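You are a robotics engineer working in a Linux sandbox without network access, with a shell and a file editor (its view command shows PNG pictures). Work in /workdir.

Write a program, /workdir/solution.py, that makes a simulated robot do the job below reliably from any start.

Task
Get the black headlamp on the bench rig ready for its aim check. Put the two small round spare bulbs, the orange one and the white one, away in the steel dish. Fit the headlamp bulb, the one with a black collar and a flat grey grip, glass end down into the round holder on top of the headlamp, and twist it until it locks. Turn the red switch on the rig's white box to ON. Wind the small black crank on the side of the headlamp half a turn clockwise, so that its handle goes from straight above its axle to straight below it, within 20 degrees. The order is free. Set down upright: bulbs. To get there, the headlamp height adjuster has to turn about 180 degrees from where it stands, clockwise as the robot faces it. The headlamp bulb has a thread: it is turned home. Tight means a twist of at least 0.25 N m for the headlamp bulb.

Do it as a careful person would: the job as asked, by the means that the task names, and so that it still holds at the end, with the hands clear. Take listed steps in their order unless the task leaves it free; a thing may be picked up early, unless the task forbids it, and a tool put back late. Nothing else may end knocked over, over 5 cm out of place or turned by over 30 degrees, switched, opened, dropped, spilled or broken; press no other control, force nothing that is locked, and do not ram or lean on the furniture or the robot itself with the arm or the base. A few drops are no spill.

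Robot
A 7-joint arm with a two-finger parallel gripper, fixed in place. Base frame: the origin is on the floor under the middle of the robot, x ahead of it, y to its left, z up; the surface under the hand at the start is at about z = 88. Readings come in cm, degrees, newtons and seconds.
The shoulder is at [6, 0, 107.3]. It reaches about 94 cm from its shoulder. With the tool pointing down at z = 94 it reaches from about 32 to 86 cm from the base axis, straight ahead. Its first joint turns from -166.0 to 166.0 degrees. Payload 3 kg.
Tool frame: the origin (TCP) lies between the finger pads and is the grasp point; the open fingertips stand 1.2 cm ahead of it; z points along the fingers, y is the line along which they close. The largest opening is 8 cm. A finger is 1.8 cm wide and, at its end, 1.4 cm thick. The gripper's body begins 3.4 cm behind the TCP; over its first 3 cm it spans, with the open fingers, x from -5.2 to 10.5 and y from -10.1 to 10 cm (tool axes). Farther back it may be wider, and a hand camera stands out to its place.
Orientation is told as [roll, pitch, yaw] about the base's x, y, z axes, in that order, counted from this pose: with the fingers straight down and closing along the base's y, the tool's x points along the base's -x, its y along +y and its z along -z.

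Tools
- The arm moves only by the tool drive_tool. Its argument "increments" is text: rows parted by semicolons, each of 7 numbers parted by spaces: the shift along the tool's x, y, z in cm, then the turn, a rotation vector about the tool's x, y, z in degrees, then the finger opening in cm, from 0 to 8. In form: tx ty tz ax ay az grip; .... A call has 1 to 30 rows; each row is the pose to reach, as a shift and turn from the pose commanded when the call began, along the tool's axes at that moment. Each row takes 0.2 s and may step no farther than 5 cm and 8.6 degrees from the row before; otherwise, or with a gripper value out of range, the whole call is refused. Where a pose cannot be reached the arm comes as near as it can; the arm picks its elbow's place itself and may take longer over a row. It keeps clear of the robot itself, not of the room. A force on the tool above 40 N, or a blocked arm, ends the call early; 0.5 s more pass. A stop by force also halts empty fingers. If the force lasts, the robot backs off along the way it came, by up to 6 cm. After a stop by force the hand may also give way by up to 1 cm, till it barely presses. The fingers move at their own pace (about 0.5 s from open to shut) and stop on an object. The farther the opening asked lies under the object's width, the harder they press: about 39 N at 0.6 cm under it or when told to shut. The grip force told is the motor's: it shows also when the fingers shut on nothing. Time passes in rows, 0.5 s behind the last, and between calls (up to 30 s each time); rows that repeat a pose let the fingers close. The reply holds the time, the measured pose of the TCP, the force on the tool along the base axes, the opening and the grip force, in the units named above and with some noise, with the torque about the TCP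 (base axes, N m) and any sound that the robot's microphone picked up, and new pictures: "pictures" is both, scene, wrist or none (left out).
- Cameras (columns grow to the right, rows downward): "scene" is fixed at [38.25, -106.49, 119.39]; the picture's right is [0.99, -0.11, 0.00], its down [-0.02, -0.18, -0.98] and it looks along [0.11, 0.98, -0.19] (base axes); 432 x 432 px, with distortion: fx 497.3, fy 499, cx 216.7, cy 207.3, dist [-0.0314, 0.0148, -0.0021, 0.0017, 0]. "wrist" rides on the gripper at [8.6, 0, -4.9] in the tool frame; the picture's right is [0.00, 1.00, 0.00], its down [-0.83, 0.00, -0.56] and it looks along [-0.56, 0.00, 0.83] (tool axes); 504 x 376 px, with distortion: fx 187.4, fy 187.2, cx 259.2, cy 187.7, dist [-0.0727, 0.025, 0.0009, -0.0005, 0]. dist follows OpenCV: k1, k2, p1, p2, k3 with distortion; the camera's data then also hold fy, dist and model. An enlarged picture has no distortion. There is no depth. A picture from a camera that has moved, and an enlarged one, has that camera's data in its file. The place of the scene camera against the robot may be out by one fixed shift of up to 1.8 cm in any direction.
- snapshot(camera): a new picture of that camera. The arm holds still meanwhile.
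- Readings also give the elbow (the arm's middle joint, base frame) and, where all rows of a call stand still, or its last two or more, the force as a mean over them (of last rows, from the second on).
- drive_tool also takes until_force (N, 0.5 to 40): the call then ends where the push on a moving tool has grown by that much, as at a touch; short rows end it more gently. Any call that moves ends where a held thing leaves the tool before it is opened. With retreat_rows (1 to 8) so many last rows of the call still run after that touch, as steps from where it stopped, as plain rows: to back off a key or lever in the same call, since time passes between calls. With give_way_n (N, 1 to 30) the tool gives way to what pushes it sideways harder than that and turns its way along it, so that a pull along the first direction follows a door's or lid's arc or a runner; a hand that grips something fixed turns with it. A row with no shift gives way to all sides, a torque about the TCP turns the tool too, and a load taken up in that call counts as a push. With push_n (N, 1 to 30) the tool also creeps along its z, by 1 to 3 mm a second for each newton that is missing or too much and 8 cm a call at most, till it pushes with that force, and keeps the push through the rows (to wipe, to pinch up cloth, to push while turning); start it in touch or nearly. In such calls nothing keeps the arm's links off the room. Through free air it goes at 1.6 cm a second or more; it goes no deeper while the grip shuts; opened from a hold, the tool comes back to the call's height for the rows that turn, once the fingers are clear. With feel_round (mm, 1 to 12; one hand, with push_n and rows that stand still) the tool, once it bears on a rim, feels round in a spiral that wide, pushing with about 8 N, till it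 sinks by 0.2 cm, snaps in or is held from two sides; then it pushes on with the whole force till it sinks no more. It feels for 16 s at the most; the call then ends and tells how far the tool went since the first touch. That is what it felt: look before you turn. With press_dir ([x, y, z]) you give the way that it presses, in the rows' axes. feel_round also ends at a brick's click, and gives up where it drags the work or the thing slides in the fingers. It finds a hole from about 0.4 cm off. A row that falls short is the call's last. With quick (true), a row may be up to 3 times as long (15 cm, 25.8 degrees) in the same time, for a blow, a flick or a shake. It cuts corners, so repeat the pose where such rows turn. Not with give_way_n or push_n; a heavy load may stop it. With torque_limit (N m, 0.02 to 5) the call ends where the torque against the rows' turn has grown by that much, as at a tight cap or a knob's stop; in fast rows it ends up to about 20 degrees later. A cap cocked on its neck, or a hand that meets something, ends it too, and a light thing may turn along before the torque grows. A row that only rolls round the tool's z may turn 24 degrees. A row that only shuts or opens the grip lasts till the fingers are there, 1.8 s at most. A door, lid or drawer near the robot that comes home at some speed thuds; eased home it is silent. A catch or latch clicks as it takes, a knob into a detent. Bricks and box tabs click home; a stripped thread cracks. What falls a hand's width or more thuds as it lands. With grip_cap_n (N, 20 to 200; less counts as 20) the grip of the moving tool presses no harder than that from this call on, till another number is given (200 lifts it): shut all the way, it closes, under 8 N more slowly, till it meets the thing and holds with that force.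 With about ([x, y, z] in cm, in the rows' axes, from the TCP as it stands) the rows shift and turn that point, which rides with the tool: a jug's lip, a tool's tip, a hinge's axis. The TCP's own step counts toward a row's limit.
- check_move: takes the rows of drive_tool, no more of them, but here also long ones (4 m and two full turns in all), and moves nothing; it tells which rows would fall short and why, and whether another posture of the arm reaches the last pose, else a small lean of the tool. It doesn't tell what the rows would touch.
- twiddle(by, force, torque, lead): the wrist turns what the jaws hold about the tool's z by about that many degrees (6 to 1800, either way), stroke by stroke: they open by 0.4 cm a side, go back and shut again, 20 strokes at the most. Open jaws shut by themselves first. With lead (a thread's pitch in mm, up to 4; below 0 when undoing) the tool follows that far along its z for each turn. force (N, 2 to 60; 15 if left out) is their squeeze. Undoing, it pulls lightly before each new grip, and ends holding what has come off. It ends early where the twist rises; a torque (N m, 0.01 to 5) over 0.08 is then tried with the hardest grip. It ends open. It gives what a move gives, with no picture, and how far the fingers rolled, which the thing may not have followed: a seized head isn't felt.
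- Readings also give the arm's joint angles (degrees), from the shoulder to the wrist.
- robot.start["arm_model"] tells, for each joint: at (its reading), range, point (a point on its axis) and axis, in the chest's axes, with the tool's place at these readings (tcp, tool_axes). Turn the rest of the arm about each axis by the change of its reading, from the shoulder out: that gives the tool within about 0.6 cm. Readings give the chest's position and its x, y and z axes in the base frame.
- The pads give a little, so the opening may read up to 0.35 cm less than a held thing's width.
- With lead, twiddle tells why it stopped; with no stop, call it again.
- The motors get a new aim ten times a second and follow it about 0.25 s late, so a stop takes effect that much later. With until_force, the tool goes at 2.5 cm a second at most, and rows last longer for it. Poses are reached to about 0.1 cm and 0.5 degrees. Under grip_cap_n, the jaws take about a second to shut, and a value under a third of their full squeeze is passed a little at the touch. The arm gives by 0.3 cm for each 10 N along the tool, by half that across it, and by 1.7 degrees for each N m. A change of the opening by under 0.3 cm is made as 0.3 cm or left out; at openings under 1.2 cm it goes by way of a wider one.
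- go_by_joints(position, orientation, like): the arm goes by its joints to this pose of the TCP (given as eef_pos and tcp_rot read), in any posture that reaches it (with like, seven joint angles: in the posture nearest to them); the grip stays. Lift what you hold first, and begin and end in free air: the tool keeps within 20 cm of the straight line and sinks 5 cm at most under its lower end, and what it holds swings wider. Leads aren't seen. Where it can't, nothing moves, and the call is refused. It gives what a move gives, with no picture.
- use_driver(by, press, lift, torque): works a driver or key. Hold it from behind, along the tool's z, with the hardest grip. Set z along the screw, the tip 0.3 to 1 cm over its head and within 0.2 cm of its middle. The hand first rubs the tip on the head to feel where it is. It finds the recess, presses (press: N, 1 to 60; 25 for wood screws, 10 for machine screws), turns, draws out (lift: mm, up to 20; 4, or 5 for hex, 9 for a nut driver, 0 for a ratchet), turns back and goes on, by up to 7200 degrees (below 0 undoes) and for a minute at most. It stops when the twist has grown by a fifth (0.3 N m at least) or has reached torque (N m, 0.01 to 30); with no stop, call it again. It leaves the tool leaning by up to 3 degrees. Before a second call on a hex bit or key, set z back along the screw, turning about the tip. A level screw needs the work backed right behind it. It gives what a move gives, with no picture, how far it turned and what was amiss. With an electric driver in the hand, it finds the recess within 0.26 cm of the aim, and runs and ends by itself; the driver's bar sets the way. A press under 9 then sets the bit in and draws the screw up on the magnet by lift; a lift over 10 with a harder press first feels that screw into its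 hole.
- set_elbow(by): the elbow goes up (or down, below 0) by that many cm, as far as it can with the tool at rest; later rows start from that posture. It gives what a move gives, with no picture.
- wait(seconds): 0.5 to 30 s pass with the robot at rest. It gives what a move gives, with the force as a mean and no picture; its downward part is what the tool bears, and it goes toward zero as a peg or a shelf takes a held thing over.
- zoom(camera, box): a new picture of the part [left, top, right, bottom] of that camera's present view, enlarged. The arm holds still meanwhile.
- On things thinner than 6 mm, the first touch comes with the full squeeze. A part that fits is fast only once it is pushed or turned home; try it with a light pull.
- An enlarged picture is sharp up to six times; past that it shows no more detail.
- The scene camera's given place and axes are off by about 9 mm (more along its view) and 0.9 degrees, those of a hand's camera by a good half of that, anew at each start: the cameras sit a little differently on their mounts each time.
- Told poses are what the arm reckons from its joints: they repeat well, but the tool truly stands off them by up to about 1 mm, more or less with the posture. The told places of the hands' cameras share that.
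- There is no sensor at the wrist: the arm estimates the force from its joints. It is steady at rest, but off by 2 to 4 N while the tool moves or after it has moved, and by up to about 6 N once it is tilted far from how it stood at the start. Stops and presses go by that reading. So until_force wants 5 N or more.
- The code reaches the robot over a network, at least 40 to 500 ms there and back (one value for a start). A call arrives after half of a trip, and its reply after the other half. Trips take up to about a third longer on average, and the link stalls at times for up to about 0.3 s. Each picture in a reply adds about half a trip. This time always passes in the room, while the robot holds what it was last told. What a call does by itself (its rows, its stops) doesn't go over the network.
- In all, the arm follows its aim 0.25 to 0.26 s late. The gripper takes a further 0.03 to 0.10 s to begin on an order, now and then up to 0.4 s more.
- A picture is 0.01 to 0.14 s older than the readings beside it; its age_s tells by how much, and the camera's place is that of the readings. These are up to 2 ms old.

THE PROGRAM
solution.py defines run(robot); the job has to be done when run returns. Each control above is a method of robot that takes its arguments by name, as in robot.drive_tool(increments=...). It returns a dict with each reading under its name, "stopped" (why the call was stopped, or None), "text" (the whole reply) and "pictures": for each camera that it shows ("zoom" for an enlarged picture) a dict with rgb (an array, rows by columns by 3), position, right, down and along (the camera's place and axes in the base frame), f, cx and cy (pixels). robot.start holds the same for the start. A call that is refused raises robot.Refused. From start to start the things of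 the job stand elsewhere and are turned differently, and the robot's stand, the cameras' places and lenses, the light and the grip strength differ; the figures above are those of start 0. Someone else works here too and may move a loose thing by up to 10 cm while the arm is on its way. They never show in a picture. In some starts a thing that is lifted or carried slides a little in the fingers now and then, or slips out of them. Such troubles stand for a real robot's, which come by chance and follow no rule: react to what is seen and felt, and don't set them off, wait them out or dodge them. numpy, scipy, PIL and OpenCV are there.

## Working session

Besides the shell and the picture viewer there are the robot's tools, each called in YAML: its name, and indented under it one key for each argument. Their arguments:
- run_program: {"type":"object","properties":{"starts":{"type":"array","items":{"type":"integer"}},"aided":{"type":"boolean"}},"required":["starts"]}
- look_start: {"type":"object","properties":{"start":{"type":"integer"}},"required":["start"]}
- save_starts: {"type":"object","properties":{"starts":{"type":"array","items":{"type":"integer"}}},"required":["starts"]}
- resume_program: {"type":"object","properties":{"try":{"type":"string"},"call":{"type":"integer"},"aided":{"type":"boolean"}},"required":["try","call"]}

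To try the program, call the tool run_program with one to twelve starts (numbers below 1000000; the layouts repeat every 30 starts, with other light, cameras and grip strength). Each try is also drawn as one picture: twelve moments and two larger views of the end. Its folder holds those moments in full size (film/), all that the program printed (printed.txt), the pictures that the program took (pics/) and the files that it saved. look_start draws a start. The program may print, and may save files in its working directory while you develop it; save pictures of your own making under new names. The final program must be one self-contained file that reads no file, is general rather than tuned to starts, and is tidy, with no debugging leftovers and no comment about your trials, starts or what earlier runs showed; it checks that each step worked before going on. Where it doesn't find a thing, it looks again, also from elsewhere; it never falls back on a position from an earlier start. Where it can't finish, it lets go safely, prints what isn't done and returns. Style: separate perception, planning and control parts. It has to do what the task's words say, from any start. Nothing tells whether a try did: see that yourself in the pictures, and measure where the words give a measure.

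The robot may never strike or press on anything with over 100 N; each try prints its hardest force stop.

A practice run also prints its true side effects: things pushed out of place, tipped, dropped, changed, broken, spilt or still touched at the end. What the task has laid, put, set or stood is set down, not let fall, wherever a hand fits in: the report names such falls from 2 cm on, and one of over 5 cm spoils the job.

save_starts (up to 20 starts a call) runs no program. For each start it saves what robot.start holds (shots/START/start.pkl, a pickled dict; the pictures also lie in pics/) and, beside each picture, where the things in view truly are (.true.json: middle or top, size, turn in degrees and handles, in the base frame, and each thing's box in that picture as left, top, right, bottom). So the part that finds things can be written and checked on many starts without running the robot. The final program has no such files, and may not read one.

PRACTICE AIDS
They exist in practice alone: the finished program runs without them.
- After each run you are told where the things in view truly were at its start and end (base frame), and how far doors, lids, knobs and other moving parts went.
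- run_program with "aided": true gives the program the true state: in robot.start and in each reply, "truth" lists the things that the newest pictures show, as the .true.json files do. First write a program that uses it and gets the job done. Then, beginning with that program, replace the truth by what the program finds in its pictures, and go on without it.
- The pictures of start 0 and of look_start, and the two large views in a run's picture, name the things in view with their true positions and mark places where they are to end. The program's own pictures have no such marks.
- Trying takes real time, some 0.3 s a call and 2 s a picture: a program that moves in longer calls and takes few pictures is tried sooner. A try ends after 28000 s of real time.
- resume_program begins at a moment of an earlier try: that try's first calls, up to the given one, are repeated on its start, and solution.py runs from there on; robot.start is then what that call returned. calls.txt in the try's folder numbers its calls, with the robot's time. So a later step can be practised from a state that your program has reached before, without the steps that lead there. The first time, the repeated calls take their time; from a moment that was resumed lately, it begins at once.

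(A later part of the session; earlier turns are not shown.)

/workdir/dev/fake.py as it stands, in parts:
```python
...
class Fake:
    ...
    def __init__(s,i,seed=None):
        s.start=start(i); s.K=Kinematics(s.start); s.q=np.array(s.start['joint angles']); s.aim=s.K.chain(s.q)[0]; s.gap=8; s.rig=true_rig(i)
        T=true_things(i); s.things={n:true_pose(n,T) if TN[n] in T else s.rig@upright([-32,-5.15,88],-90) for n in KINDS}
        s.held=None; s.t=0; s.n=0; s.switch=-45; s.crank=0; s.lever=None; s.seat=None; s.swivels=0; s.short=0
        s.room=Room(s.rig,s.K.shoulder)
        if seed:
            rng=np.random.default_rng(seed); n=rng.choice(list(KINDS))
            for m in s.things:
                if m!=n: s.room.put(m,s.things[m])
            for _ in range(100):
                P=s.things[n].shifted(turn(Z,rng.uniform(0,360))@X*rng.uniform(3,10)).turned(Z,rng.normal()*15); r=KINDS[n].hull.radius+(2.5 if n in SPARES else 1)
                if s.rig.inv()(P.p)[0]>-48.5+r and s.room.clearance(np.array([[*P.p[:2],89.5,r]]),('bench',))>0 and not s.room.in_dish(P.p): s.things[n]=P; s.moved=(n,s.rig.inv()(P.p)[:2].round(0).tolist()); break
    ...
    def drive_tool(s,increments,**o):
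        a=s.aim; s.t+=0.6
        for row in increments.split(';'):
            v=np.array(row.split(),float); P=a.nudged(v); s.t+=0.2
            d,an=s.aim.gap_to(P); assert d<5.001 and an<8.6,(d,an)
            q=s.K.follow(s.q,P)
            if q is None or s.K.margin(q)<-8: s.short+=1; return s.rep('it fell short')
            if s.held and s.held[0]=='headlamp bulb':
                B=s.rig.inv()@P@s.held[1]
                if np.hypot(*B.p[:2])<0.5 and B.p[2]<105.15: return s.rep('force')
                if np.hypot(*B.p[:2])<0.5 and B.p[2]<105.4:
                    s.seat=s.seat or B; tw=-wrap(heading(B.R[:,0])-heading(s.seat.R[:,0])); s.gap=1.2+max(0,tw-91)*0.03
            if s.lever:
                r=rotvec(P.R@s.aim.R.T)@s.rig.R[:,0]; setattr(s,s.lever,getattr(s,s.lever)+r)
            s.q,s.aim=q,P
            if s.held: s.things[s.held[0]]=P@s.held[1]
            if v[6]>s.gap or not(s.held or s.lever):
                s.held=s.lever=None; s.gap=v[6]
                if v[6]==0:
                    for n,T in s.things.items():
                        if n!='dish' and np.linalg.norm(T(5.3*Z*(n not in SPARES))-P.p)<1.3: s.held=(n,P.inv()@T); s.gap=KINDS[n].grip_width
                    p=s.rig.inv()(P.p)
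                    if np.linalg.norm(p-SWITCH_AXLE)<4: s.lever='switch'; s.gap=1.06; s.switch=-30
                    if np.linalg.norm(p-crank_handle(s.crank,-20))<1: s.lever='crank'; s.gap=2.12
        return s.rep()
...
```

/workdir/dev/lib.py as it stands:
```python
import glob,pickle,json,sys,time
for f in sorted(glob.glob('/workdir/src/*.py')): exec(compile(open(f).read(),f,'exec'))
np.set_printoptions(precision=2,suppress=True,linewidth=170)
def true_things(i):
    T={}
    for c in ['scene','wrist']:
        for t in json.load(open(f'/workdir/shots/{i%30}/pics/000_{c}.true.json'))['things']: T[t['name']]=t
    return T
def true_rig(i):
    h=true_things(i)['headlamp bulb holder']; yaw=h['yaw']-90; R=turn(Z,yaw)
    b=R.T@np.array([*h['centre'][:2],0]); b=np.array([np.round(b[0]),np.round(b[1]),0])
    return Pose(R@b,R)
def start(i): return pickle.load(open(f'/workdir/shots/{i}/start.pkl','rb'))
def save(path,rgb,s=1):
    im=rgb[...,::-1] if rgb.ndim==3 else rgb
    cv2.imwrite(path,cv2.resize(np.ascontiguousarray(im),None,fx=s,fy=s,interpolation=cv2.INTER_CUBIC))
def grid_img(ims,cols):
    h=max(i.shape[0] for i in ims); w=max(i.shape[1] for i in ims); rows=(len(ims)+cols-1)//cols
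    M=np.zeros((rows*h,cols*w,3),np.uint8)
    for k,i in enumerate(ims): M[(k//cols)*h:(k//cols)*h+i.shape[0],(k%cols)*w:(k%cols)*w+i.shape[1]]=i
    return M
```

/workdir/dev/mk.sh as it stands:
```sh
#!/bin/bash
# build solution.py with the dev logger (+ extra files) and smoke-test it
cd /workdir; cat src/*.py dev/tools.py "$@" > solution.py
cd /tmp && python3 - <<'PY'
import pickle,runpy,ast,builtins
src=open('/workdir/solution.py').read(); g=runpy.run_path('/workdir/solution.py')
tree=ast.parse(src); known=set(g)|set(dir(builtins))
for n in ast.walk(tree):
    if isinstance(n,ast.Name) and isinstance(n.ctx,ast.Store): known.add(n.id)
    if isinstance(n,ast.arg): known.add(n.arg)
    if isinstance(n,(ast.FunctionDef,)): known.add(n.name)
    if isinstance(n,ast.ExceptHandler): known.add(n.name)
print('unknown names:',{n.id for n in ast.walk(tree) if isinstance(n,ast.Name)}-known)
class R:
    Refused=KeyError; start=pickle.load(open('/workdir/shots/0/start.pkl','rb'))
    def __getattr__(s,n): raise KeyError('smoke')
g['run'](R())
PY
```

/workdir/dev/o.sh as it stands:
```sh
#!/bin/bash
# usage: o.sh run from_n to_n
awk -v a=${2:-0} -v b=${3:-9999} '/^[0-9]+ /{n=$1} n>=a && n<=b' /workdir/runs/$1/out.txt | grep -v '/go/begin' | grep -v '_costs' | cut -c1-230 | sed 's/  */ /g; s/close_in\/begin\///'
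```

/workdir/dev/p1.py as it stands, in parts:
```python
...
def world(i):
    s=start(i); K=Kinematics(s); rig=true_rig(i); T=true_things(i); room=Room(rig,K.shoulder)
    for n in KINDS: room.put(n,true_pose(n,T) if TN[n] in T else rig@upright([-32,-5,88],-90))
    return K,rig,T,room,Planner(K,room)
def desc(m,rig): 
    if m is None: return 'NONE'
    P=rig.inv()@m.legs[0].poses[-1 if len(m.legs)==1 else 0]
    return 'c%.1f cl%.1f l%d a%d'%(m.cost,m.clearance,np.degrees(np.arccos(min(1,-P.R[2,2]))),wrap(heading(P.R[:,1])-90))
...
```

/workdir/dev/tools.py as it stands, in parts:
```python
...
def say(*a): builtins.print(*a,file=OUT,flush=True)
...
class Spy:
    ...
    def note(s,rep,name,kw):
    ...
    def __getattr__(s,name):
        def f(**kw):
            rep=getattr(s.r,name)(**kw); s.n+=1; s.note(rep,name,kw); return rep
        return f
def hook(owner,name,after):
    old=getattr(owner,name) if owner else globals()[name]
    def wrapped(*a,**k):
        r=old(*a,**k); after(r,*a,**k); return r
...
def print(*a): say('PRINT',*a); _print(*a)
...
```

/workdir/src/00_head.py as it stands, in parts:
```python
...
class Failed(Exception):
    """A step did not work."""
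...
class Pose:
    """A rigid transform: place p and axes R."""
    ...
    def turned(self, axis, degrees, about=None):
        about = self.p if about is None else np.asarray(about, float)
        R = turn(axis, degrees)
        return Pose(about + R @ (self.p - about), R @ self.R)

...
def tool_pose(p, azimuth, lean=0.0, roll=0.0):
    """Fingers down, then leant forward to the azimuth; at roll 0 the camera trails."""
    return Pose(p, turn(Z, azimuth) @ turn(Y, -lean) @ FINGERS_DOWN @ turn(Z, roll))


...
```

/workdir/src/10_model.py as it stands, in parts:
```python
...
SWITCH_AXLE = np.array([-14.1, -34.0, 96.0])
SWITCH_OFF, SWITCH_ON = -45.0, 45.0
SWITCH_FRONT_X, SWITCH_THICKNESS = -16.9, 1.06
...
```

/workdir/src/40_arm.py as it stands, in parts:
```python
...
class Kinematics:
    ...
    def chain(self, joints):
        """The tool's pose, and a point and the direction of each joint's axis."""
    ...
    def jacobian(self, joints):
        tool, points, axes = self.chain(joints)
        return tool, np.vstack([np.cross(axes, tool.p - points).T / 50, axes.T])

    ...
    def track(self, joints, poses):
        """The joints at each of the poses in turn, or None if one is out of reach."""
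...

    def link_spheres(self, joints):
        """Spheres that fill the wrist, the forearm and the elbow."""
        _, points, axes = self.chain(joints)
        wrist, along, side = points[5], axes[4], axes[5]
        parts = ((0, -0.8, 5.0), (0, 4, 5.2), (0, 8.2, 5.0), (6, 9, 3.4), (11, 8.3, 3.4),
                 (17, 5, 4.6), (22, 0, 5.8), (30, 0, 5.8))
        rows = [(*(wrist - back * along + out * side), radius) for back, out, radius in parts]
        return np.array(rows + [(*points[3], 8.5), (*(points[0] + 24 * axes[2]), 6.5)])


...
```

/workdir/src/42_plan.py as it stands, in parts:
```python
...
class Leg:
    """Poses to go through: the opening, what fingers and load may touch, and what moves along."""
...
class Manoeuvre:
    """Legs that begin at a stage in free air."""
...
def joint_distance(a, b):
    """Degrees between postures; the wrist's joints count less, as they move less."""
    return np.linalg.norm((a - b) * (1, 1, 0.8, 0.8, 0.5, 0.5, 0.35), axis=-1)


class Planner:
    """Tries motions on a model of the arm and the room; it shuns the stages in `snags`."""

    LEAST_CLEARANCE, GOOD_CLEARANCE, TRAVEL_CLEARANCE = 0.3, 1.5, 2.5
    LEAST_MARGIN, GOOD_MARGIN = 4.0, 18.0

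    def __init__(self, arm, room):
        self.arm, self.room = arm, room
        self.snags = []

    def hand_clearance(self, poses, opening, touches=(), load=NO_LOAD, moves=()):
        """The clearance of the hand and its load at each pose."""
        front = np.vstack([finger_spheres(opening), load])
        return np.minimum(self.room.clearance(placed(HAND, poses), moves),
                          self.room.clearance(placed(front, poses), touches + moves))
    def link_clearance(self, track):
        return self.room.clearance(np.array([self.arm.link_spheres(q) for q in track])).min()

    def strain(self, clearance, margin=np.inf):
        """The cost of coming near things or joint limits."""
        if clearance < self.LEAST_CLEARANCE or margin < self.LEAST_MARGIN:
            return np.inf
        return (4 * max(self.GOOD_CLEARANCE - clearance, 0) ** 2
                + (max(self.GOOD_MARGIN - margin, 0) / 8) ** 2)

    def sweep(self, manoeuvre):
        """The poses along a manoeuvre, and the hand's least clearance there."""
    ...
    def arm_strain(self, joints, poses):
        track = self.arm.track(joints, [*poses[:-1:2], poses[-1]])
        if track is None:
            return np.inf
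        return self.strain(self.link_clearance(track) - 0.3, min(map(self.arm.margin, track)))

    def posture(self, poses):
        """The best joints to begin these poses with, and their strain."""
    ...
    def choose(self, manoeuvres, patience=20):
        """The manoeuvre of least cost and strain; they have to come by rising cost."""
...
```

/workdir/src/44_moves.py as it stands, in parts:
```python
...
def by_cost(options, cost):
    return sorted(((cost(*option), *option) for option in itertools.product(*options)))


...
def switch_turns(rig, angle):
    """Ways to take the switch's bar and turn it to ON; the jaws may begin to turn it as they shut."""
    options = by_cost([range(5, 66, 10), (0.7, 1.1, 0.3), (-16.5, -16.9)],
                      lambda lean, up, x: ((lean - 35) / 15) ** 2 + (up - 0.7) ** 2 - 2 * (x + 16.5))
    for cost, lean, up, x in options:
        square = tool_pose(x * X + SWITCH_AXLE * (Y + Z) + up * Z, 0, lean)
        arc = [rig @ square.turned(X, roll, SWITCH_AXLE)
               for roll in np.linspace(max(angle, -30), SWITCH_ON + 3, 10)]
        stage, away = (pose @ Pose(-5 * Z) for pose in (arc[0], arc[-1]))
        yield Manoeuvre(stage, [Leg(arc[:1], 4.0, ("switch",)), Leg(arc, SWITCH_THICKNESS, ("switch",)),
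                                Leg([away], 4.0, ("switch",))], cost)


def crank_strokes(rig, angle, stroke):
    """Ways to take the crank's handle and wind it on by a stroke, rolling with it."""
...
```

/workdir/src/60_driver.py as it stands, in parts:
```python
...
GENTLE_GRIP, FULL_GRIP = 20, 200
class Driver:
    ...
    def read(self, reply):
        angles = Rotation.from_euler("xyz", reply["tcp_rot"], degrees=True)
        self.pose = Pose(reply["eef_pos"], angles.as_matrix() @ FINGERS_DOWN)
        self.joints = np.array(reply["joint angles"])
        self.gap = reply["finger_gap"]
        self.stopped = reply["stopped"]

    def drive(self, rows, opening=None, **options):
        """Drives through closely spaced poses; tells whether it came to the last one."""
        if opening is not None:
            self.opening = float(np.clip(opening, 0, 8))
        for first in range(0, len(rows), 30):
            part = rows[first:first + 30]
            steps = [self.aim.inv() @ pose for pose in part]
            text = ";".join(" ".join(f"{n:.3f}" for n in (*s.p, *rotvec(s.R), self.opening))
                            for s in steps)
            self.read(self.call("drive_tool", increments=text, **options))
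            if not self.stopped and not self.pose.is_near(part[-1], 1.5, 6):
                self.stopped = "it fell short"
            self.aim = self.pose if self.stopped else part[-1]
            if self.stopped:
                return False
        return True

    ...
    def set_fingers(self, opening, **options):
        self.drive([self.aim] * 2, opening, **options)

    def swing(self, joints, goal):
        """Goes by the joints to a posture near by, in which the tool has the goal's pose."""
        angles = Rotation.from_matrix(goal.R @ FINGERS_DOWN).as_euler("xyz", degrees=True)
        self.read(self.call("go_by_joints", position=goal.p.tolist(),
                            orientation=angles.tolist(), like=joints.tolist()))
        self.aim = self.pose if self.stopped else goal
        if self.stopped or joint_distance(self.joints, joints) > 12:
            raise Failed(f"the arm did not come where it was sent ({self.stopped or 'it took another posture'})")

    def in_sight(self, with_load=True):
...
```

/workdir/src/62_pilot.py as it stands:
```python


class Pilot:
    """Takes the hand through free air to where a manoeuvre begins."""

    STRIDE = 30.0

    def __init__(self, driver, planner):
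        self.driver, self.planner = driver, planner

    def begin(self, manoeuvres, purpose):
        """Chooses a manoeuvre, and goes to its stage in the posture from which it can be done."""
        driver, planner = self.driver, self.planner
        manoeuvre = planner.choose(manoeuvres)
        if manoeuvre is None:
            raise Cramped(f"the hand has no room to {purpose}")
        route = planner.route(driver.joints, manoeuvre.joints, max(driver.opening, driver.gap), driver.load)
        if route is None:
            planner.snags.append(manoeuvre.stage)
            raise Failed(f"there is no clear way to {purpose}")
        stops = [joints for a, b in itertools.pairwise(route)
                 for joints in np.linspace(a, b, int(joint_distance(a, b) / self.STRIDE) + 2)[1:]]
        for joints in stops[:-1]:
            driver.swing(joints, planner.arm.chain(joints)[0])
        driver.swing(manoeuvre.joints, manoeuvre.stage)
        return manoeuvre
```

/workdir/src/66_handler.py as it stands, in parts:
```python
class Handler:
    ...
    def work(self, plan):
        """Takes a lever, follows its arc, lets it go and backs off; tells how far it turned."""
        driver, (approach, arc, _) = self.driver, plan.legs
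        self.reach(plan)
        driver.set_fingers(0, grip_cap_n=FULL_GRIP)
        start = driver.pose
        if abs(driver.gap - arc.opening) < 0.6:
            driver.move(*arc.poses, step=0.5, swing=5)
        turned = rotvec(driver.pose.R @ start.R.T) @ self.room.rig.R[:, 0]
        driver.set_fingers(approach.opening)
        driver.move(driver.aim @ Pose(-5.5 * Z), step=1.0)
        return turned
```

```bash
cd /workdir && dev/o.sh 015_start0 64 71 | cut -c1-250; cat > /tmp/s.py <<'E'
exec(open('/workdir/dev/p1.py').read().split("if __name__")[0])
def turns(rig, first, lean, up, x):
        square = tool_pose(x * X + SWITCH_AXLE * (Y + Z) + up * Z, 0, lean)
        arc = [rig @ square.turned(X, roll, SWITCH_AXLE) for roll in np.linspace(first, SWITCH_ON + 3, 10)]
        stage, away = (pose @ Pose(-5 * Z) for pose in (arc[0], arc[-1]))
        return Manoeuvre(stage, [Leg(arc[:1], 4.0, ("switch",)), Leg(arc, SWITCH_THICKNESS, ("switch",)), Leg([away], 4.0, ("switch",))], 0)
for i in (0,5,7,18,28):
    K,rig,T,room,pl=world(i); print(i)
    for first in (-45,-38,-30):
        row=[]
        for lean in (15,25,35,45,55,65,75):
            m=turns(rig,first,lean,0.3,-16.5); poses,cl=pl.sweep(m); q,st=pl.posture(poses) if cl>0.3 else (None,np.inf)
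            row.append('%d:%.1f/%.1f'%(lean,cl,st))
        print('  ',first,*row)
E
timeout 500 python3 /tmp/s.py
```

```text
64 152s free_the_hand/lay_aside/set_down dr [-33.09 5.21 95.16] az8 l13 F [ 1. 2. -0.] T [-0.22 0.04 -0.17] g 4.4 0.0
 axle_angle [0.77, 0.77, 0.77, 0.19] -37.74083274835925
 plan ['turn_switch', 'begin'] c1.3 cl1.4
67 159s turn_switch/begin/travel dr [-20.56 -31.77 99.6 ] az-0 l52 F [1. 3. 0.] T [-0.09 0.06 -0.24] g 4.4 0.1
68 160s turn_switch/work/reach/set_fingers dr [-20.57 -31.76 99.6 ] az-0 l52 F [ 1. 2. -0.] T [-0.1 0.05 -0.23] g 4.0 0.1
69 163s turn_switch/work/reach dr [-17.11 -33.57 96.47] az-0 l52 F [-1. 2. 0.] T [-0.12 -0.07 -0.2 ] g 4.0 0.0
70 164s turn_switch/work/set_fingers dr [-17.17 -33.81 96.63] az-0 l52 F [-0. 0. 0.] T [-0.12 -0.15 -0.45] g 1.05 39.2 stops so far: 1, the hardest at 50 N stopped in row 1: the force on the tool passed its limit at 50 N (the r
71 168s turn_switch/work dr [-17.19 -34.6 96.54] az-0 l61 F [-4. 4. 2.] T [-0.55 0.37 0.05] g 1.08 39.1 heard: click stops so far: 1, the hardest at 50 N
0
   -45 15:-1.7/inf 25:-0.6/inf 35:0.5/0.9 45:1.0/2.8 55:0.7/0.6 65:-0.5/inf 75:-1.7/inf
   -38 15:-1.7/inf 25:-0.6/inf 35:0.5/0.0 45:1.0/0.9 55:0.9/0.0 65:0.6/0.0 75:-0.7/inf
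   -30 15:-1.7/inf 25:-0.6/inf 35:0.5/0.0 45:1.0/0.0 55:0.9/0.0 65:0.9/0.0 75:-0.7/inf
5
   -45 15:-1.7/inf 25:-0.6/inf 35:0.5/inf 45:1.0/inf 55:0.9/inf 65:0.4/inf 75:-0.7/inf
   -38 15:-1.7/inf 25:-0.6/inf 35:0.5/inf 45:1.0/inf 55:0.9/inf 65:0.4/inf 75:-0.7/inf
   -30 15:-1.7/inf 25:-0.6/inf 35:0.5/inf 45:1.0/inf 55:0.9/inf 65:0.4/inf 75:-0.7/inf
7
   -45 15:-1.7/inf 25:-0.6/inf 35:0.5/0.0 45:1.0/4.0 55:0.8/inf 65:-0.2/inf 75:-0.7/inf
   -38 15:-1.7/inf 25:-0.6/inf 35:0.5/0.0 45:1.0/1.0 55:0.8/inf 65:-0.2/inf 75:-0.7/inf
   -30 15:-1.7/inf 25:-0.6/inf 35:0.5/0.0 45:1.0/0.0 55:0.7/2.7 65:-0.5/inf 75:-0.7/inf
18
   -45 15:-1.7/inf 25:-0.6/inf 35:0.5/0.0 45:0.6/2.3 55:-0.3/inf 65:-1.1/inf 75:-2.3/inf
   -38 15:-1.7/inf 25:-0.6/inf 35:0.5/0.0 45:0.6/0.3 55:-0.3/inf 65:-1.1/inf 75:-2.3/inf
   -30 15:-1.7/inf 25:-0.6/inf 35:0.5/0.0 45:0.6/0.0 55:-0.5/inf 65:-1.1/inf 75:-2.3/inf
28
   -45 15:-1.7/inf 25:-0.6/inf 35:0.3/0.0 45:-0.5/inf 55:-1.4/inf 65:-2.5/inf 75:-2.6/inf
   -38 15:-1.7/inf 25:-0.6/inf 35:0.3/0.0 45:-0.5/inf 55:-1.4/inf 65:-2.5/inf 75:-2.6/inf
   -30 15:-1.7/inf 25:-0.6/inf 35:0.3/0.0 45:-0.5/inf 55:-1.4/inf 65:-2.5/inf 75:-2.6/inf
```

```bash
cd /workdir && python3 - <<'E'
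p='src/44_moves.py'; s=open(p).read()
s=s.replace('''    options = by_cost([range(5, 66, 10), (0.7, 1.1, 0.3), (-16.5, -16.9)],
                      lambda lean, up, x: ((lean - 35) / 15) ** 2 + (up - 0.7) ** 2 - 2 * (x + 16.5))
    for cost, lean, up, x in options:''','''    options = by_cost([range(5, 66, 10), (0.7, 1.1, 0.3), (-16.5, -16.9), (0, 10)],
                      lambda lean, up, x, lead: ((lean - 35) / 15) ** 2 + (up - 0.7) ** 2 - 2 * (x + 16.5) + lead / 10)
    for cost, lean, up, x, lead in options:''')
s=s.replace("np.linspace(max(angle, -30), SWITCH_ON + 3, 10)","np.linspace(angle + lead, SWITCH_ON + 3, 10)")
open(p,'w').write(s)
p='src/66_handler.py'; s=open(p).read()
s=s.replace('''        driver.set_fingers(0, grip_cap_n=FULL_GRIP)
        start = driver.pose''','''        for squeeze in (GENTLE_GRIP, FULL_GRIP):
            driver.set_fingers(0, grip_cap_n=squeeze)
        start = driver.pose''')
open(p,'w').write(s)
p='dev/fake.py'; s=open(p).read()
s=s.replace("s.switch=-45;","s.switch=-38;").replace("s.gap=1.06; s.switch=-30","s.gap=1.06; s.switch=np.degrees(np.arctan2(*(s.rig.R.T@P.R[:,1])[[2,1]]))")
open(p,'w').write(s)
E
cat > /tmp/s.py <<'E'
exec(open('/workdir/dev/p1.py').read().split("if __name__")[0])
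for i in range(30):
    K,rig,T,room,pl=world(i); m=pl.choose(switch_turns(rig,-38)); print(i,desc(m,rig),m and m.joints.round(0),end=' | ' if i%2==0 else '\n')
E
timeout 500 python3 /tmp/s.py
```

```text
0 c2.3 cl1.4 l56 a0 [-74.  35.  42. 117.  21. -22. -89.] | 1 c2.3 cl0.9 l49 a0 [   5.    3.   14.  132. -111.   13.   67.]
2 c2.3 cl0.9 l49 a0 [  24.   18.  -15.  114. -107.    2.   61.] | 3 c2.7 cl0.9 l49 a0 [ 55.  33. -57. 114. -71. -19.  37.]
4 c2.7 cl0.9 l49 a0 [ -30.   19.  -10.  111. -113.   -1.   63.] | 5 c6.3 cl0.9 l43 a0 [-44. -26.  72. 147. -35.  24.  51.]
6 c2.7 cl0.9 l49 a0 [ -30.   19.  -10.  111. -113.   -1.   63.] | 7 c2.4 cl1.4 l56 a0 [ 29.  30. -20. 117. -19. -23. -23.]
8 c2.4 cl0.9 l49 a0 [  19.   13.   -3.  121. -104.    9.   59.] | 9 c2.7 cl0.9 l49 a0 [ 55.  33. -57. 114. -71. -19.  37.]
10 c2.7 cl0.9 l49 a0 [ 55.  33. -57. 114. -71. -19.  37.] | 11 c4.6 cl0.5 l49 a0 [   3.   16.    1.  114. -120.    0.   66.]
12 c1.7 cl1.4 l56 a0 [-117.   39.   41.  106.   30.  -17. -101.] | 13 c2.5 cl0.9 l49 a0 [ 30.  21. -29. 127. -26. -17. -22.]
14 c1.9 cl1.3 l56 a0 [-25.  37.  40. 112.  25. -20. -93.] | 15 c2.3 cl0.9 l49 a0 [ 83.  27. -38. 118. -44. -15.   2.]
16 c2.3 cl0.9 l49 a0 [ 36.  25. -27. 108. -86.  -1.  46.] | 17 c2.4 cl0.9 l49 a0 [-19.  16.  -8. 116. -97.   9.  54.]
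18 c1.9 cl1.3 l56 a0 [  5.  32.   6. 112.  -2. -20. -50.] | 19 c2.8 cl0.9 l51 a0 [   5.   16.   11.  114.  123.    2. -166.]
20 c2.0 cl1.3 l56 a0 [-79.  31.  -1. 114.  -7. -21. -43.] | 21 c2.3 cl0.9 l49 a0 [  19.   13.   -3.  120. -106.    9.   60.]
22 c2.4 cl1.3 l56 a0 [ -67.   22.   42.  116. -132.   16.   75.] | 23 c2.3 cl0.9 l49 a0 [  24.   18.  -15.  114. -107.    2.   61.]
24 c2.6 cl1.0 l51 a0 [ -21.   34.   36.  104.   56.   -6. -114.] | 25 c2.7 cl0.9 l49 a0 [ 55.  33. -57. 114. -71. -19.  37.]
26 c2.4 cl0.9 l49 a0 [ 29.  22. -28. 126. -25. -17. -23.] | 27 c1.9 cl1.4 l56 a0 [  -3.   19.   27.  116. -128.   15.   79.]
28 c2.4 cl0.9 l49 a0 [ 30.   4.  10. 132. -90.  28.  61.] | 29 c2.3 cl1.4 l51 a0 [   6.   16.    9.  115.  123.    3. -165.]
```

```bash
cd /workdir && cat > /tmp/s.py <<'E'
exec(open('/workdir/dev/p1.py').read().split("if __name__")[0])
K,rig,T,room,pl=world(0)
sig=lambda q:np.linalg.svd(K.jacobian(np.array(q,float))[1])[1][-1]
for q in ([0,-10,0,110,0,80,0],[0,42,0,49,12,81,0],[0,50,0,27,0,80,0],[0,-34,0,156,4,37,0],[-4,31,-52,100,67,53,-86],[0,20,0,110,90,10,0],[0,20,0,110,90,20,0],[0,20,0,110,90,30,0],[0,20,0,110,0,0,0],[0,0,0,110,0,10,0],[0,0,0,110,0,80,0],[0,10,90,110,0,80,0]): print(q,'%.3f'%sig(q))
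for i in (0,1,2,5,11,12,19,28):
    K,rig,T,room,pl=world(i); del room.tubes['handle']; out=[]
    for ms in [switch_turns(rig,-38)]+[crank_strokes(rig,a,60) for a in (0,60,120)]:
        m=pl.choose(ms); poses,_=pl.sweep(m); tr=np.array(K.track(m.joints,poses)); out.append('%s s%.3f d%.0f'%(desc(m,rig),min(map(sig,tr)),np.abs(np.diff(tr,axis=0)).max()))
    print(i,*out,sep=' | ')
E
timeout 500 python3 /tmp/s.py
```

```text
[0, -10, 0, 110, 0, 80, 0] 0.330
[0, 42, 0, 49, 12, 81, 0] 0.102
[0, 50, 0, 27, 0, 80, 0] 0.001
[0, -34, 0, 156, 4, 37, 0] 0.410
[-4, 31, -52, 100, 67, 53, -86] 0.285
[0, 20, 0, 110, 90, 10, 0] 0.141
[0, 20, 0, 110, 90, 20, 0] 0.201
[0, 20, 0, 110, 90, 30, 0] 0.258
[0, 20, 0, 110, 0, 0, 0] 0.147
[0, 0, 0, 110, 0, 10, 0] 0.142
[0, 0, 0, 110, 0, 80, 0] 0.330
[0, 10, 90, 110, 0, 80, 0] 0.074
0 | c2.3 cl1.4 l56 a0 s0.194 d5 | c0.2 cl4.0 l44 a0 s0.060 d34 | c0.8 cl1.1 l44 a0 s0.059 d23 | c1.4 cl1.2 l38 a0 s0.133 d16
1 | c2.3 cl0.9 l49 a0 s0.056 d23 | c0.2 cl4.0 l44 a0 s0.065 d23 | c0.8 cl1.1 l44 a0 s0.026 d55 | c1.4 cl1.2 l38 a0 s0.111 d24
2 | c2.3 cl0.9 l49 a0 s0.052 d26 | c0.2 cl4.0 l44 a0 s0.089 d29 | c0.8 cl1.1 l44 a0 s0.058 d28 | c1.4 cl1.2 l38 a0 s0.143 d16
5 | c6.3 cl0.9 l43 a0 s0.009 d21 | c0.7 cl3.9 l51 a0 s0.151 d6 | c1.0 cl2.7 l38 a0 s0.071 d7 | c1.4 cl1.2 l38 a0 s0.093 d6
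11 | c4.6 cl0.5 l49 a0 s0.055 d38 | c0.2 cl4.0 l44 a0 s0.084 d24 | c0.8 cl1.1 l44 a0 s0.031 d55 | c1.4 cl1.2 l38 a0 s0.106 d24
12 | c1.7 cl1.4 l56 a0 s0.076 d6 | c0.4 cl4.0 l44 a0 s0.078 d25 | c1.0 cl2.7 l38 a0 s0.169 d14 | c1.4 cl1.2 l38 a0 s0.151 d14
19 | c2.8 cl0.9 l51 a0 s0.085 d17 | c0.2 cl4.0 l44 a0 s0.084 d24 | c0.8 cl1.1 l44 a0 s0.030 d55 | c1.4 cl1.2 l38 a0 s0.106 d24
28 | c2.4 cl0.9 l49 a0 s0.089 d15 | c0.2 cl4.0 l44 a0 s0.071 d23 | c0.8 cl1.1 l44 a0 s0.068 d13 | c1.4 cl1.2 l38 a0 s0.149 d11
```

```bash
cd /workdir && python3 - <<'E'
p='src/40_arm.py'; s=open(p).read()
s=s.replace('''    def link_spheres(self, joints):''','''    def agility(self, joints):
        """How readily the tool moves in its worst direction; 0 in a singular posture."""
        return np.linalg.svd(self.jacobian(joints)[1], compute_uv=False)[-1]

    def link_spheres(self, joints):''')
open(p,'w').write(s)
p='src/42_plan.py'; s=open(p).read()
s=s.replace("    LEAST_MARGIN, GOOD_MARGIN = 4.0, 18.0\n","    LEAST_MARGIN, GOOD_MARGIN = 4.0, 18.0\n    GOOD_AGILITY = 0.14\n")
s=s.replace('''    def strain(self, clearance, margin=np.inf):
        """The cost of coming near things or joint limits."""''','''    def strain(self, clearance, margin=np.inf, agility=np.inf):
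        """The cost of coming near things, joint limits or singular postures."""''')
s=s.replace('''                + (max(self.GOOD_MARGIN - margin, 0) / 8) ** 2)''','''                + (max(self.GOOD_MARGIN - margin, 0) / 8) ** 2
                + (max(self.GOOD_AGILITY - agility, 0) / 0.05) ** 2)''')
s=s.replace('''        return self.strain(self.link_clearance(track) - 0.3, min(map(self.arm.margin, track)))''','''        return self.strain(self.link_clearance(track) - 0.3, min(map(self.arm.margin, track)),
                           min(map(self.arm.agility, track)))''')
open(p,'w').write(s)
E
timeout 280 python3 /tmp/s.py | tail -8; timeout 280 python3 dev/p1.py 7 18 5 | cut -c1-200
```

```text
0 | c2.3 cl1.4 l56 a0 s0.194 d5 | c1.0 cl4.0 l38 a0 s0.183 d15 | c1.0 cl2.7 l38 a0 s0.156 d16 | c1.4 cl1.2 l38 a0 s0.133 d16
1 | c3.4 cl0.9 l49 a0 s0.123 d11 | c1.0 cl4.0 l38 a0 s0.187 d14 | c1.0 cl2.7 l38 a0 s0.154 d18 | c1.7 cl1.2 l38 a0 s0.111 d24
2 | c3.0 cl1.4 l51 a0 s0.157 d4 | c1.0 cl4.0 l38 a0 s0.220 d13 | c1.0 cl2.7 l38 a0 s0.179 d15 | c1.4 cl1.2 l38 a0 s0.143 d16
5 | c11.0 cl0.9 l43 a0 s0.009 d21 | c0.7 cl3.9 l51 a0 s0.151 d6 | c1.4 cl2.9 l46 a0 s0.159 d7 | c1.4 cl1.5 l46 a0 s0.176 d6
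11 | c5.8 cl0.5 l49 a0 s0.087 d19 | c1.0 cl4.0 l38 a0 s0.202 d13 | c1.0 cl2.7 l38 a0 s0.155 d17 | c1.8 cl1.2 l38 a0 s0.106 d24
12 | c3.3 cl1.0 l56 a0 s0.079 d6 | c1.0 cl4.0 l38 a0 s0.187 d14 | c1.0 cl2.7 l38 a0 s0.169 d14 | c1.4 cl1.2 l38 a0 s0.151 d14
19 | c3.0 cl1.3 l51 a0 s0.115 d13 | c1.0 cl4.0 l38 a0 s0.202 d13 | c1.0 cl2.7 l38 a0 s0.155 d17 | c1.8 cl1.2 l38 a0 s0.106 d24
28 | c3.3 cl0.9 l49 a0 s0.089 d15 | c1.0 cl4.0 l38 a0 s0.176 d15 | c1.0 cl2.7 l38 a0 s0.142 d15 | c1.4 cl1.2 l38 a0 s0.149 d11
7 {35: 4.5, 42: 5.1, 48: 5.7} c4.5 cl1.6 l34 a90 3s | o c1.3 cl2.4 l0 a50 > c2.3 cl1.0 l0 a-90 | w NONE 2s 
    sw c2.8 cl1.4 l54 a0 crank c0.4 cl4.0 l44 a0, c0.5 cl3.7 l44 a0, c0.8 cl3.7 l44 a0, 
18 {35: 7.0, 42: 9.0, 48: 7.7} c7.0 cl1.6 l34 a90 3s | o c1.2 cl2.4 l0 a80 > c2.3 cl1.0 l0 a8 | w c1.2 cl2.3 l0 a95 > c2.3 cl1.0 l0 a9 | 2s 
    sw c2.7 cl1.0 l54 a0 crank c0.3 cl4.0 l44 a0, c0.5 cl3.7 l44 a0, c0.7 cl3.7 l44 a0, 
5 {48: 11.7} c11.7 cl1.4 l48 a90 4s | o c2.0 cl2.4 l0 a-168 > c4.0 cl1.0 l0 a-152 | w NONE 5s 
    sw c11.3 cl0.9 l54 a0 crank c0.7 cl3.9 l51 a0, c1.4 cl3.8 l46 a0, c1.5 cl3.7 l44 a0, 
```

```bash
cd /workdir && python3 - <<'E'
p='dev/tools.py'; s=open(p).read()
s=s.replace("rep=getattr(s.r,name)(**kw); s.n+=1; s.note(rep,name,kw); return rep","""rep=getattr(s.r,name)(**kw); s.n+=1; s.note(rep,name,kw)
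            if 'like' in kw:
                e=np.array(rep['joint angles'])-kw['like']; d=np.linalg.norm(np.array(rep['eef_pos'])-kw['position'])
                if np.abs(e).max()>2.5 or d>0.2: say('   JOINTS off',e.round(0),'at',np.round(kw['like']),'%.2f'%d)
            return rep""")
open(p,'w').write(s)
E
sed -i "s#grep -v '/go/begin'#grep -v 'begin/swing go.*g [0-9. ]*\$'#" dev/o.sh; dev/mk.sh
```

```text
unknown names: set()
Nothing is done: drive_tool was refused ('smoke').
```

run_program:
  starts: [0]
  aided: true

```text
start 0: the program ran to its end; ended at 342 s after 226 calls; force stops 0; side effects: none; picture: runs/016_start0/film.png
truly, at the start (base frame, cm): indicator bulb middle [35.2, 2.7, 89.2], turned 111.0 degrees; steel parts dish middle [48.9, -34.2, 90.1], turned -159.0 degrees; brake light bulb middle [64.3, -1.9, 89.2], turned 85.0 degrees; headlamp bulb holder middle [82.0, -15.0, 106.4], turned 90.0 degrees; headlamp rig switch middle [66.7, -49.0, 96.0], turned to 0.0 degrees (shut 0.0, open 90.0); headlamp height adjuster middle [65.6, -16.0, 101.3], turned to -0.0 degrees (shut 0.0, open 360.0); headlamp bulb middle [50.0, -20.0, 91.1], turned -90.0 degrees; headlamp reflector middle [79.3, -24.4, 99.0], turned to -0.0 degrees (shut 0.0, open 360.0); alternator load dial middle [61.7, 9.5, 97.0], turned to 0.0 degrees (shut 0.0, open 120.0)
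truly, at the end (base frame, cm): indicator bulb middle [50.5, -36.8, 90.6], turned 118.0 degrees; steel parts dish middle [48.9, -34.2, 90.1], turned -159.0 degrees; brake light bulb middle [47.3, -31.4, 90.6], turned -62.0 degrees; headlamp bulb holder middle [82.0, -15.0, 106.4], turned 90.0 degrees; headlamp rig switch middle [66.7, -49.0, 96.0], turned to 90.0 degrees (shut 0.0, open 90.0); headlamp height adjuster middle [65.6, -15.9, 96.7], turned to 181.8 degrees (shut 0.0, open 360.0); headlamp bulb middle [82.0, -15.0, 108.4], turned 137.0 degrees; headlamp reflector middle [79.3, -24.4, 99.0], turned to 0.2 degrees (shut 0.0, open 360.0)
truly, parts that move: headlamp rig switch turns from 0 (shut) to 90 (open) degrees: 0 at the start, 0 to 90 on the way, 90 at the end; headlamp height adjuster turns from 0 (shut) to 360 (open) degrees: -0 at the start, -0.7 to 181.8 on the way, 181.8 at the end; headlamp reflector turns from 0 (shut) to 360 (open) degrees: -0 at the start, -0 to 0.2 on the way, 0.2 at the end; alternator load dial turns from 0 (shut) to 120 (open) degrees: 0 at the start, 0 to 0 on the way, 0 at the end; battery load tester load 10 s button slides from 0 (shut) to 6 (open) mm: -0 at the start, -0 to -0 on the way, -0 at the end; belt tension knob turns from 0 (shut) to 90 (open) degrees: -0 at the start, -0 to -0 on the way, -0 at the end; alternator rig switch turns from 0 (shut) to 90 (open) degrees: 0 at the start, 0 to 0 on the way, 0 at the end; rig alternator pulley turns from 0 (shut) to 360 (open) degrees: 0 at the start, 0 to 0 on the way, 0 at the end
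Trying to put the white bulb away: the arm did not come where it was sent (it took another posture).
Trying to put the white bulb away: the arm did not come where it was sent (it took another posture).
Trying to put the white bulb away: the arm did not come where it was sent (it took another posture).
Trying to wind the crank: the arm did not come where it was sent (it took another posture).
Trying to wind the crank: the arm did not come where it was sent (it took another posture).
Trying to wind the crank: the arm did not come where it was sent (it took another posture).
Trying to put the orange bulb away: the arm did not come where it was sent (it took another posture).
Trying to put the white bulb away: the arm did not come where it was sent (it took another posture).
Trying to put the white bulb away: the arm did not come where it was sent (it took another posture).
Trying to put the white bulb away: the arm did not come where it was sent (it took another posture).
Not done: put the white bulb away.
```

```bash
cd /workdir && grep -B1 -E 'JOINTS' runs/016_start0/out.txt | grep -v '^--' | cut -c1-150 | sed 's/  */ /g; s/F \[.*//' | head -60
```

```text
10 13s set_up/survey/go/begin/swing go [-38.03 -28.05 111.98] az55 l0 
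 JOINTS off [ 9. 0. -9. -0. 1. 0. -0.] at [ -49. 3. -0. 107. -0. 69. -105.] 0.06
29 37s set_up/close_up/go/begin/swing go [-16. -0.05 119.93] az-0 l15 
 JOINTS off [ 5. 0. -5. -0. 0. 0. -0.] at [-14. 1. -1. 102. 4. 62. -16.] 0.09
31 39s set_up/close_up/go/begin/swing go [-11.31 -4.82 119.45] az22 l15 
 JOINTS off [ 2. 0. -3. -0. 1. 0. -0.] at [-16. 15. -4. 85. 12. 71. -45.] 0.02
39 58s fit_bulb/close_in/begin/swing go [-31.99 -5.1 100.47] az92 l20 
 JOINTS off [-8. -0. 8. 0. -0. -0. 0.] at [ -25. -0. -5. 128. 19. 64. -132.] 0.08
45 68s fit_bulb/line_up_bulb/begin/swing go [-19.35 -4.55 113.3 ] az69 l18 
 JOINTS off [-4. -0. 4. 0. -0. -0. 0.] at [-25. 7. 0. 101. 19. 73. -98.] 0.03
67 104s put_away/pick_spare/close_in/begin/swing go [-19.27 -2.34 120.92] az-72 l17 
 JOINTS off [-6. 0. 6. 0. 0. -0. -0.] at [ 25. -2. -38. 104. -15. 67. 64.] 0.07
68 105s put_away/pick_spare/close_in/begin/swing go [-28.55 -0.64 114.9 ] az-77 l9 
 JOINTS off [-3. 1. 3. 0. 2. -0. -1.] at [ 34. -21. -44. 124. -23. 67. 77.] 0.05
77 120s put_away/close_in/begin/swing go [-39.22 -2.52 103.35] az-73 l5 
 JOINTS off [-3. 1. 2. 0. 2. -1. -1.] at [ 16. -27. -38. 146. -25. 60. 69.] 0.06
79 123s put_away/close_in/begin/swing go [-33.84 -15.11 100.85] az-65 l8 
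 JOINTS off [ 4. 0. -4. -0. 0. 0. 0.] at [-21. 2. -13. 125. -6. 59. 35.] 0.07
85 133s put_away/lies_in_dish/search/go/begin/swing go [-32.08 -19.29 103.99] az0 l0 
 JOINTS off [-4. 0. 4. -0. -0. 0. 0.] at [-38. 3. -0. 119. -0. 57. -38.] 0.06
88 136s put_away/pick_spare/close_in/begin/swing go [-22.77 -4.78 109.13] az47 l7 
 JOINTS off [ 11. -0. -11. -0. 0. -0. -0.] at [-44. 1. 22. 115. 7. 61. -72.] 0.08
89 138s put_away/pick_spare/close_in/begin/swing go [-19.9 3.82 106.26] az72 l9 
 JOINTS off [ 11. -0. -11. -0. 0. 0. -0.] at [-39. 3. 26. 118. 9. 56. -90.] 0.13
90 141s put_away/pick_spare/close_in/begin/swing go [-18.67 12.49 104.04] az95 l13 
 JOINTS off [ 6. -1. -6. 0. 1. -0. -0.] at [ -46. 5. 41. 121. 11. 50. -107.] 0.05
101 161s put_away/close_in/begin/swing go [-33.96 -17.71 95.14] az-51 l13 
 JOINTS off [-8. 0. 8. -0. -1. 0. 1.] at [-39. 4. 2. 135. -18. 34. 29.] 0.05
106 169s put_away/lies_in_dish/search/go/begin/swing go [-33.27 -19.18 99.37] az-26 l7 
 JOINTS off [-5. 0. 5. -0. -1. 0. 0.] at [-42. 4. 5. 127. -10. 46. -4.] 0.06
107 170s put_away/lies_in_dish/search/go/begin/swing go [-32.1 -19.24 104.08] az0 l0 
 JOINTS off [-10. -0. 10. 0. -1. -0. 0.] at [-38. 3. -0. 119. -0. 57. -38.] 0.08
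112 177s turn_switch/begin/swing go [-20.46 -31.69 105.62] az0 l54 
 JOINTS off [-0. -0. -0. 1. -5. -0. 5.] at [ -73. 25. 42. 113. 47. -9. -106.] 0.03
113 178s turn_switch/begin/swing go [-20.5 -31.66 99.54] az0 l54 
 JOINTS off [ 1. -1. -2. 1. -4. 0. 5.] at [ -79. 37. 50. 113. 41. -18. -108.] 0.07
126 202s wind_crank/crank_angle/read_angle/close_up/go/begin/swing go [-16.05 0. 119.99] az0 l15 
 JOINTS off [-7. -0. 7. 0. -0. -0. 0.] at [-14. 1. -1. 102. 4. 62. -16.] 0.05
139 225s wind_crank/begin/swing go [-22.28 -1.84 105.08] az-0 l38 
 JOINTS off [-3. 0. 2. -0. -0. -0. 0.] at [-28. -5. 10. 137. -52. 22. 21.] 0.10
147 241s wind_crank/begin/swing go [-23.32 -6.09 104.29] az-1 l18 
 JOINTS off [-6. 0. 7. 0. -0. -0. 0.] at [-47. 0. 22. 126. 20. 45. -35.] 0.05
161 265s wind_crank/crank_angle/read_angle/close_up/go/begin/swing go [-16.01 0.06 119.98] az0 l15 
 JOINTS off [-17. 0. 17. -0. -1. 0. 0.] at [-14. 1. -1. 102. 4. 62. -16.] 0.06
162 266s wind_crank/crank_angle/read_angle/close_up/go/begin/swing go [-16. 0.04 119.95] az0 l15 
 JOINTS off [-17. 0. 17. -0. -0. 0. 0.] at [-14. 1. -1. 102. 4. 62. -16.] 0.06
163 268s wind_crank/crank_angle/read_angle/close_up/go/begin/swing go [-16. 0.04 119.96] az0 l15 
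 JOINTS off [-17. 0. 17. -0. -0. 0. 0.] at [-14. 1. -1. 102. 4. 62. -16.] 0.05
164 270s put_away/lies_in_dish/search/go/begin/swing go [-32.05 -19.12 104.06] az-0 l0 
 JOINTS off [-3. -0. 4. -0. -0. 0. 1.] at [-38. 3. -0. 119. -0. 57. -38.] 0.17
172 279s put_away/lies_in_dish/search/survey/go/begin/swing go [-38.08 -22. 111.98] az55 l0 
 JOINTS off [ 4. -0. -4. 0. -0. 0. 0.] at [-44. -5. -0. 117. -0. 68. -99.] 0.08
176 283s put_away/lies_in_dish/search/survey/go/begin/swing go [-35.67 -4.43 108.57] az44 l15 
 JOINTS off [-5. 0. 4. -0. 1. 0. -1.] at [-27. -9. 0. 125. 3. 79. -72.] 0.03
177 285s put_away/lies_in_dish/search/survey/go/begin/swing go [-36.04 -1.95 112.05] az-0 l22 
 JOINTS off [-4. -0. 4. 0. 0. -0. -0.] at [-22. -8. 3. 119. -7. 91. -18.] 0.08
192 302s wind_crank/crank_angle/read_angle/close_up/go/begin/swing go [-16.09 -0.02 119.99] az-0 l15 
 JOINTS off [ 7. -0. -7. 0. 0. 0. -0.] at [-14. 1. -1. 102. 4. 62. -16.] 0.09
194 304s put_away/lies_in_dish/search/go/begin/swing go [-22.54 -10.87 111.73] az-0 l8 
 JOINTS off [ 10. 0. -10. 0. 1. -0. -0.] at [-22. 2. -4. 111. 2. 60. -27.] 0.14
```

```bash
cd /workdir && python3 - <<'E'
p='src/60_driver.py'; s=open(p).read()
s=s.replace('''        if self.stopped or joint_distance(self.joints, joints) > 12:
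            raise Failed(f"the arm did not come where it was sent ({self.stopped or 'it took another posture'})")
''','''        if self.stopped:
            raise Failed(f"the arm stopped on its way ({self.stopped})")
''')
open(p,'w').write(s)
p='src/62_pilot.py'; s=open(p).read()
s=s.replace('''        for joints in stops[:-1]:
            driver.swing(joints, planner.arm.chain(joints)[0])
        driver.swing(manoeuvre.joints, manoeuvre.stage)
        return manoeuvre
''','''        for joints in stops[:-1]:
            self.swing(joints, planner.arm.chain(joints)[0])
        self.swing(manoeuvre.joints, manoeuvre.stage)
        return manoeuvre

    def swing(self, joints, goal):
        links = self.planner.arm.link_spheres
        self.driver.swing(joints, goal)
        if np.abs(links(self.driver.joints) - links(joints)).max() > 5:
            raise Failed("the arm took another posture than it was asked to")
''')
open(p,'w').write(s)
p='dev/tools.py'; s=open(p).read()
s=s.replace("if np.abs(e).max()>2.5 or d>0.2:","if max(abs(e[0]+e[2]),abs(e[4]+e[6]),*np.abs(e[1::2]))>3 or d>0.25:")
open(p,'w').write(s)
E
dev/o.sh 016_start0 88 122 | grep -v JOINTS | cut -c1-180;  dev/o.sh 016_start0 164 230 | grep -E 'recognise|NOTE|PRINT' | cut -c1-150
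```

```text
PRINT Trying to put the white bulb away: the arm did not come where it was sent (it took another posture).
 plan ['close_in', 'begin'] c7.8 cl0.5
PRINT Trying to put the white bulb away: the arm did not come where it was sent (it took another posture).
 plan ['close_in', 'begin'] c7.8 cl0.5
 recognise white bulb [0.6] 
 NOTE white bulb [-17.66 14.27 89.22] 87 err [ 0.07 -0. 0. ] 2 tilt 0
93 143s put_away/pick_spare/take/reach/set_fingers dr [-18.67 12.48 98.03] az95 l13 F [1. 1. 1.] T [-0.51 -0.06 -0.11] g 3.97 0.0
94 147s put_away/pick_spare/take/reach dr [-17.71 14.14 90.08] az96 l13 F [1. 1. 1.] T [-0.15 0.15 -0.2 ] g 3.97 0.2
95 149s put_away/pick_spare/take/set_fingers dr [-17.71 14.14 90.04] az96 l13 F [1. 1. 1.] T [-0.14 0.14 -0.2 ] g 2.4 18.4
96 151s put_away/pick_spare/take/back_out dr [-18.46 12.95 96.2 ] az96 l13 F [0. 3. 0.] T [-0.41 -0.06 -0.32] g 2.4 18.7
 plan ['close_in', 'begin'] c2.3 cl1.0
 recognise dish [0.52] 
 NOTE dish [-33.12 -19.26 88. ] 0 err [ 0.02 -0.09 -0. ] -21 tilt 0
103 165s put_away/set_down dr [-34.05 -17.58 91.52] az-51 l13 F [-1. 0. 2.] T [-0.06 0.05 -0.07] g 2.4 18.8
104 166s put_away/set_down/release/set_fingers dr [-34.04 -17.58 91.51] az-51 l13 F [-0. 0. 2.] T [-0.03 0.07 -0.08] g 3.4 0.1
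105 167s put_away/set_down dr [-34.07 -17.58 95.09] az-51 l13 F [0. 2. 1.] T [-0.24 0.17 -0.12] g 3.4 0.1
PRINT Trying to put the white bulb away: the arm did not come where it was sent (it took another posture).
 axle_angle [0.77, 0.77, 0.77, 0.12] -33.19387404879064
 plan ['turn_switch', 'begin'] c1.6 cl1.4
114 179s turn_switch/work/reach/set_fingers dr [-20.45 -31.66 99.56] az0 l54 F [ 1. 3. -0.] T [-0.07 -0.13 -0.27] g 4.0 0.0
115 182s turn_switch/work/reach dr [-16.92 -33.63 96.59] az0 l54 F [1. 1. 1.] T [ 0.1 -0.09 -0.19] g 4.0 0.0
116 184s turn_switch/work/set_fingers dr [-16.93 -33.77 96.69] az-0 l54 F [ 1. -1. 2.] T [ 0.01 -0.17 -0.25] g 1.08 19.7
117 185s turn_switch/work/set_fingers dr [-16.93 -33.76 96.69] az-0 l54 F [ 2. -2. 2.] T [ 0.09 -0.22 -0.21] g 1.08 35.8
118 190s turn_switch/work dr [-16.97 -34.68 96.56] az-0 l61 F [ 2. -1. 3.] T [-0.5 0.17 -0.47] g 1.08 35.3 heard: click
119 191s turn_switch/work/set_fingers dr [-16.97 -34.68 96.56] az-0 l61 F [1. 3. 1.] T [-0.22 0.21 -0.35] g 3.97 0.2
120 193s turn_switch/work dr [-20.76 -37.36 99.09] az0 l62 F [1. 4. 1.] T [-0.18 0.2 -0.56] g 3.97 0.1
 recognise dish [0.44] 
 recognise dish [0.49, 0.36, 0.3, 0.31, 0.25, 0.27] 
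 recognise dish [0.42] 
 NOTE dish None None 
 recognise dish [0.59, 0.32, 0.18, 0.23] 
 NOTE dish [-33.02 -19.18 88. ] 0 err [-0.1 -0.13 -0. ] -21 tilt 0
 recognise white bulb [0.48] 
 NOTE white bulb [-34. -17.47 90.69] -60 err [-0.06 0.16 0.07] 2 tilt 0
PRINT Trying to put the orange bulb away: the arm did not come where it was sent (it took another posture).
 recognise dish [0.44] 
 recognise dish [0.48, 0.33, 0.35, 0.27, 0.29, 0.26] 
 recognise dish [0.44] 
 NOTE dish None None 
 recognise dish [0.58, 0.24, 0.19, 0.28] 
 NOTE dish [-32.91 -19.3 88. ] 0 err [-0.16 0.02 -0. ] -21 tilt 0
 recognise orange bulb [0.53] 
 NOTE orange bulb [-32.1 -20.68 90.74] 119 err [ 0.2 -0.03 0.12] 1 tilt 0
PRINT Trying to put the white bulb away: the arm did not come where it was sent (it took another posture).
PRINT Trying to put the white bulb away: the arm did not come where it was sent (it took another posture).
PRINT Trying to put the white bulb away: the arm did not come where it was sent (it took another posture).
PRINT Not done: put the white bulb away.
```

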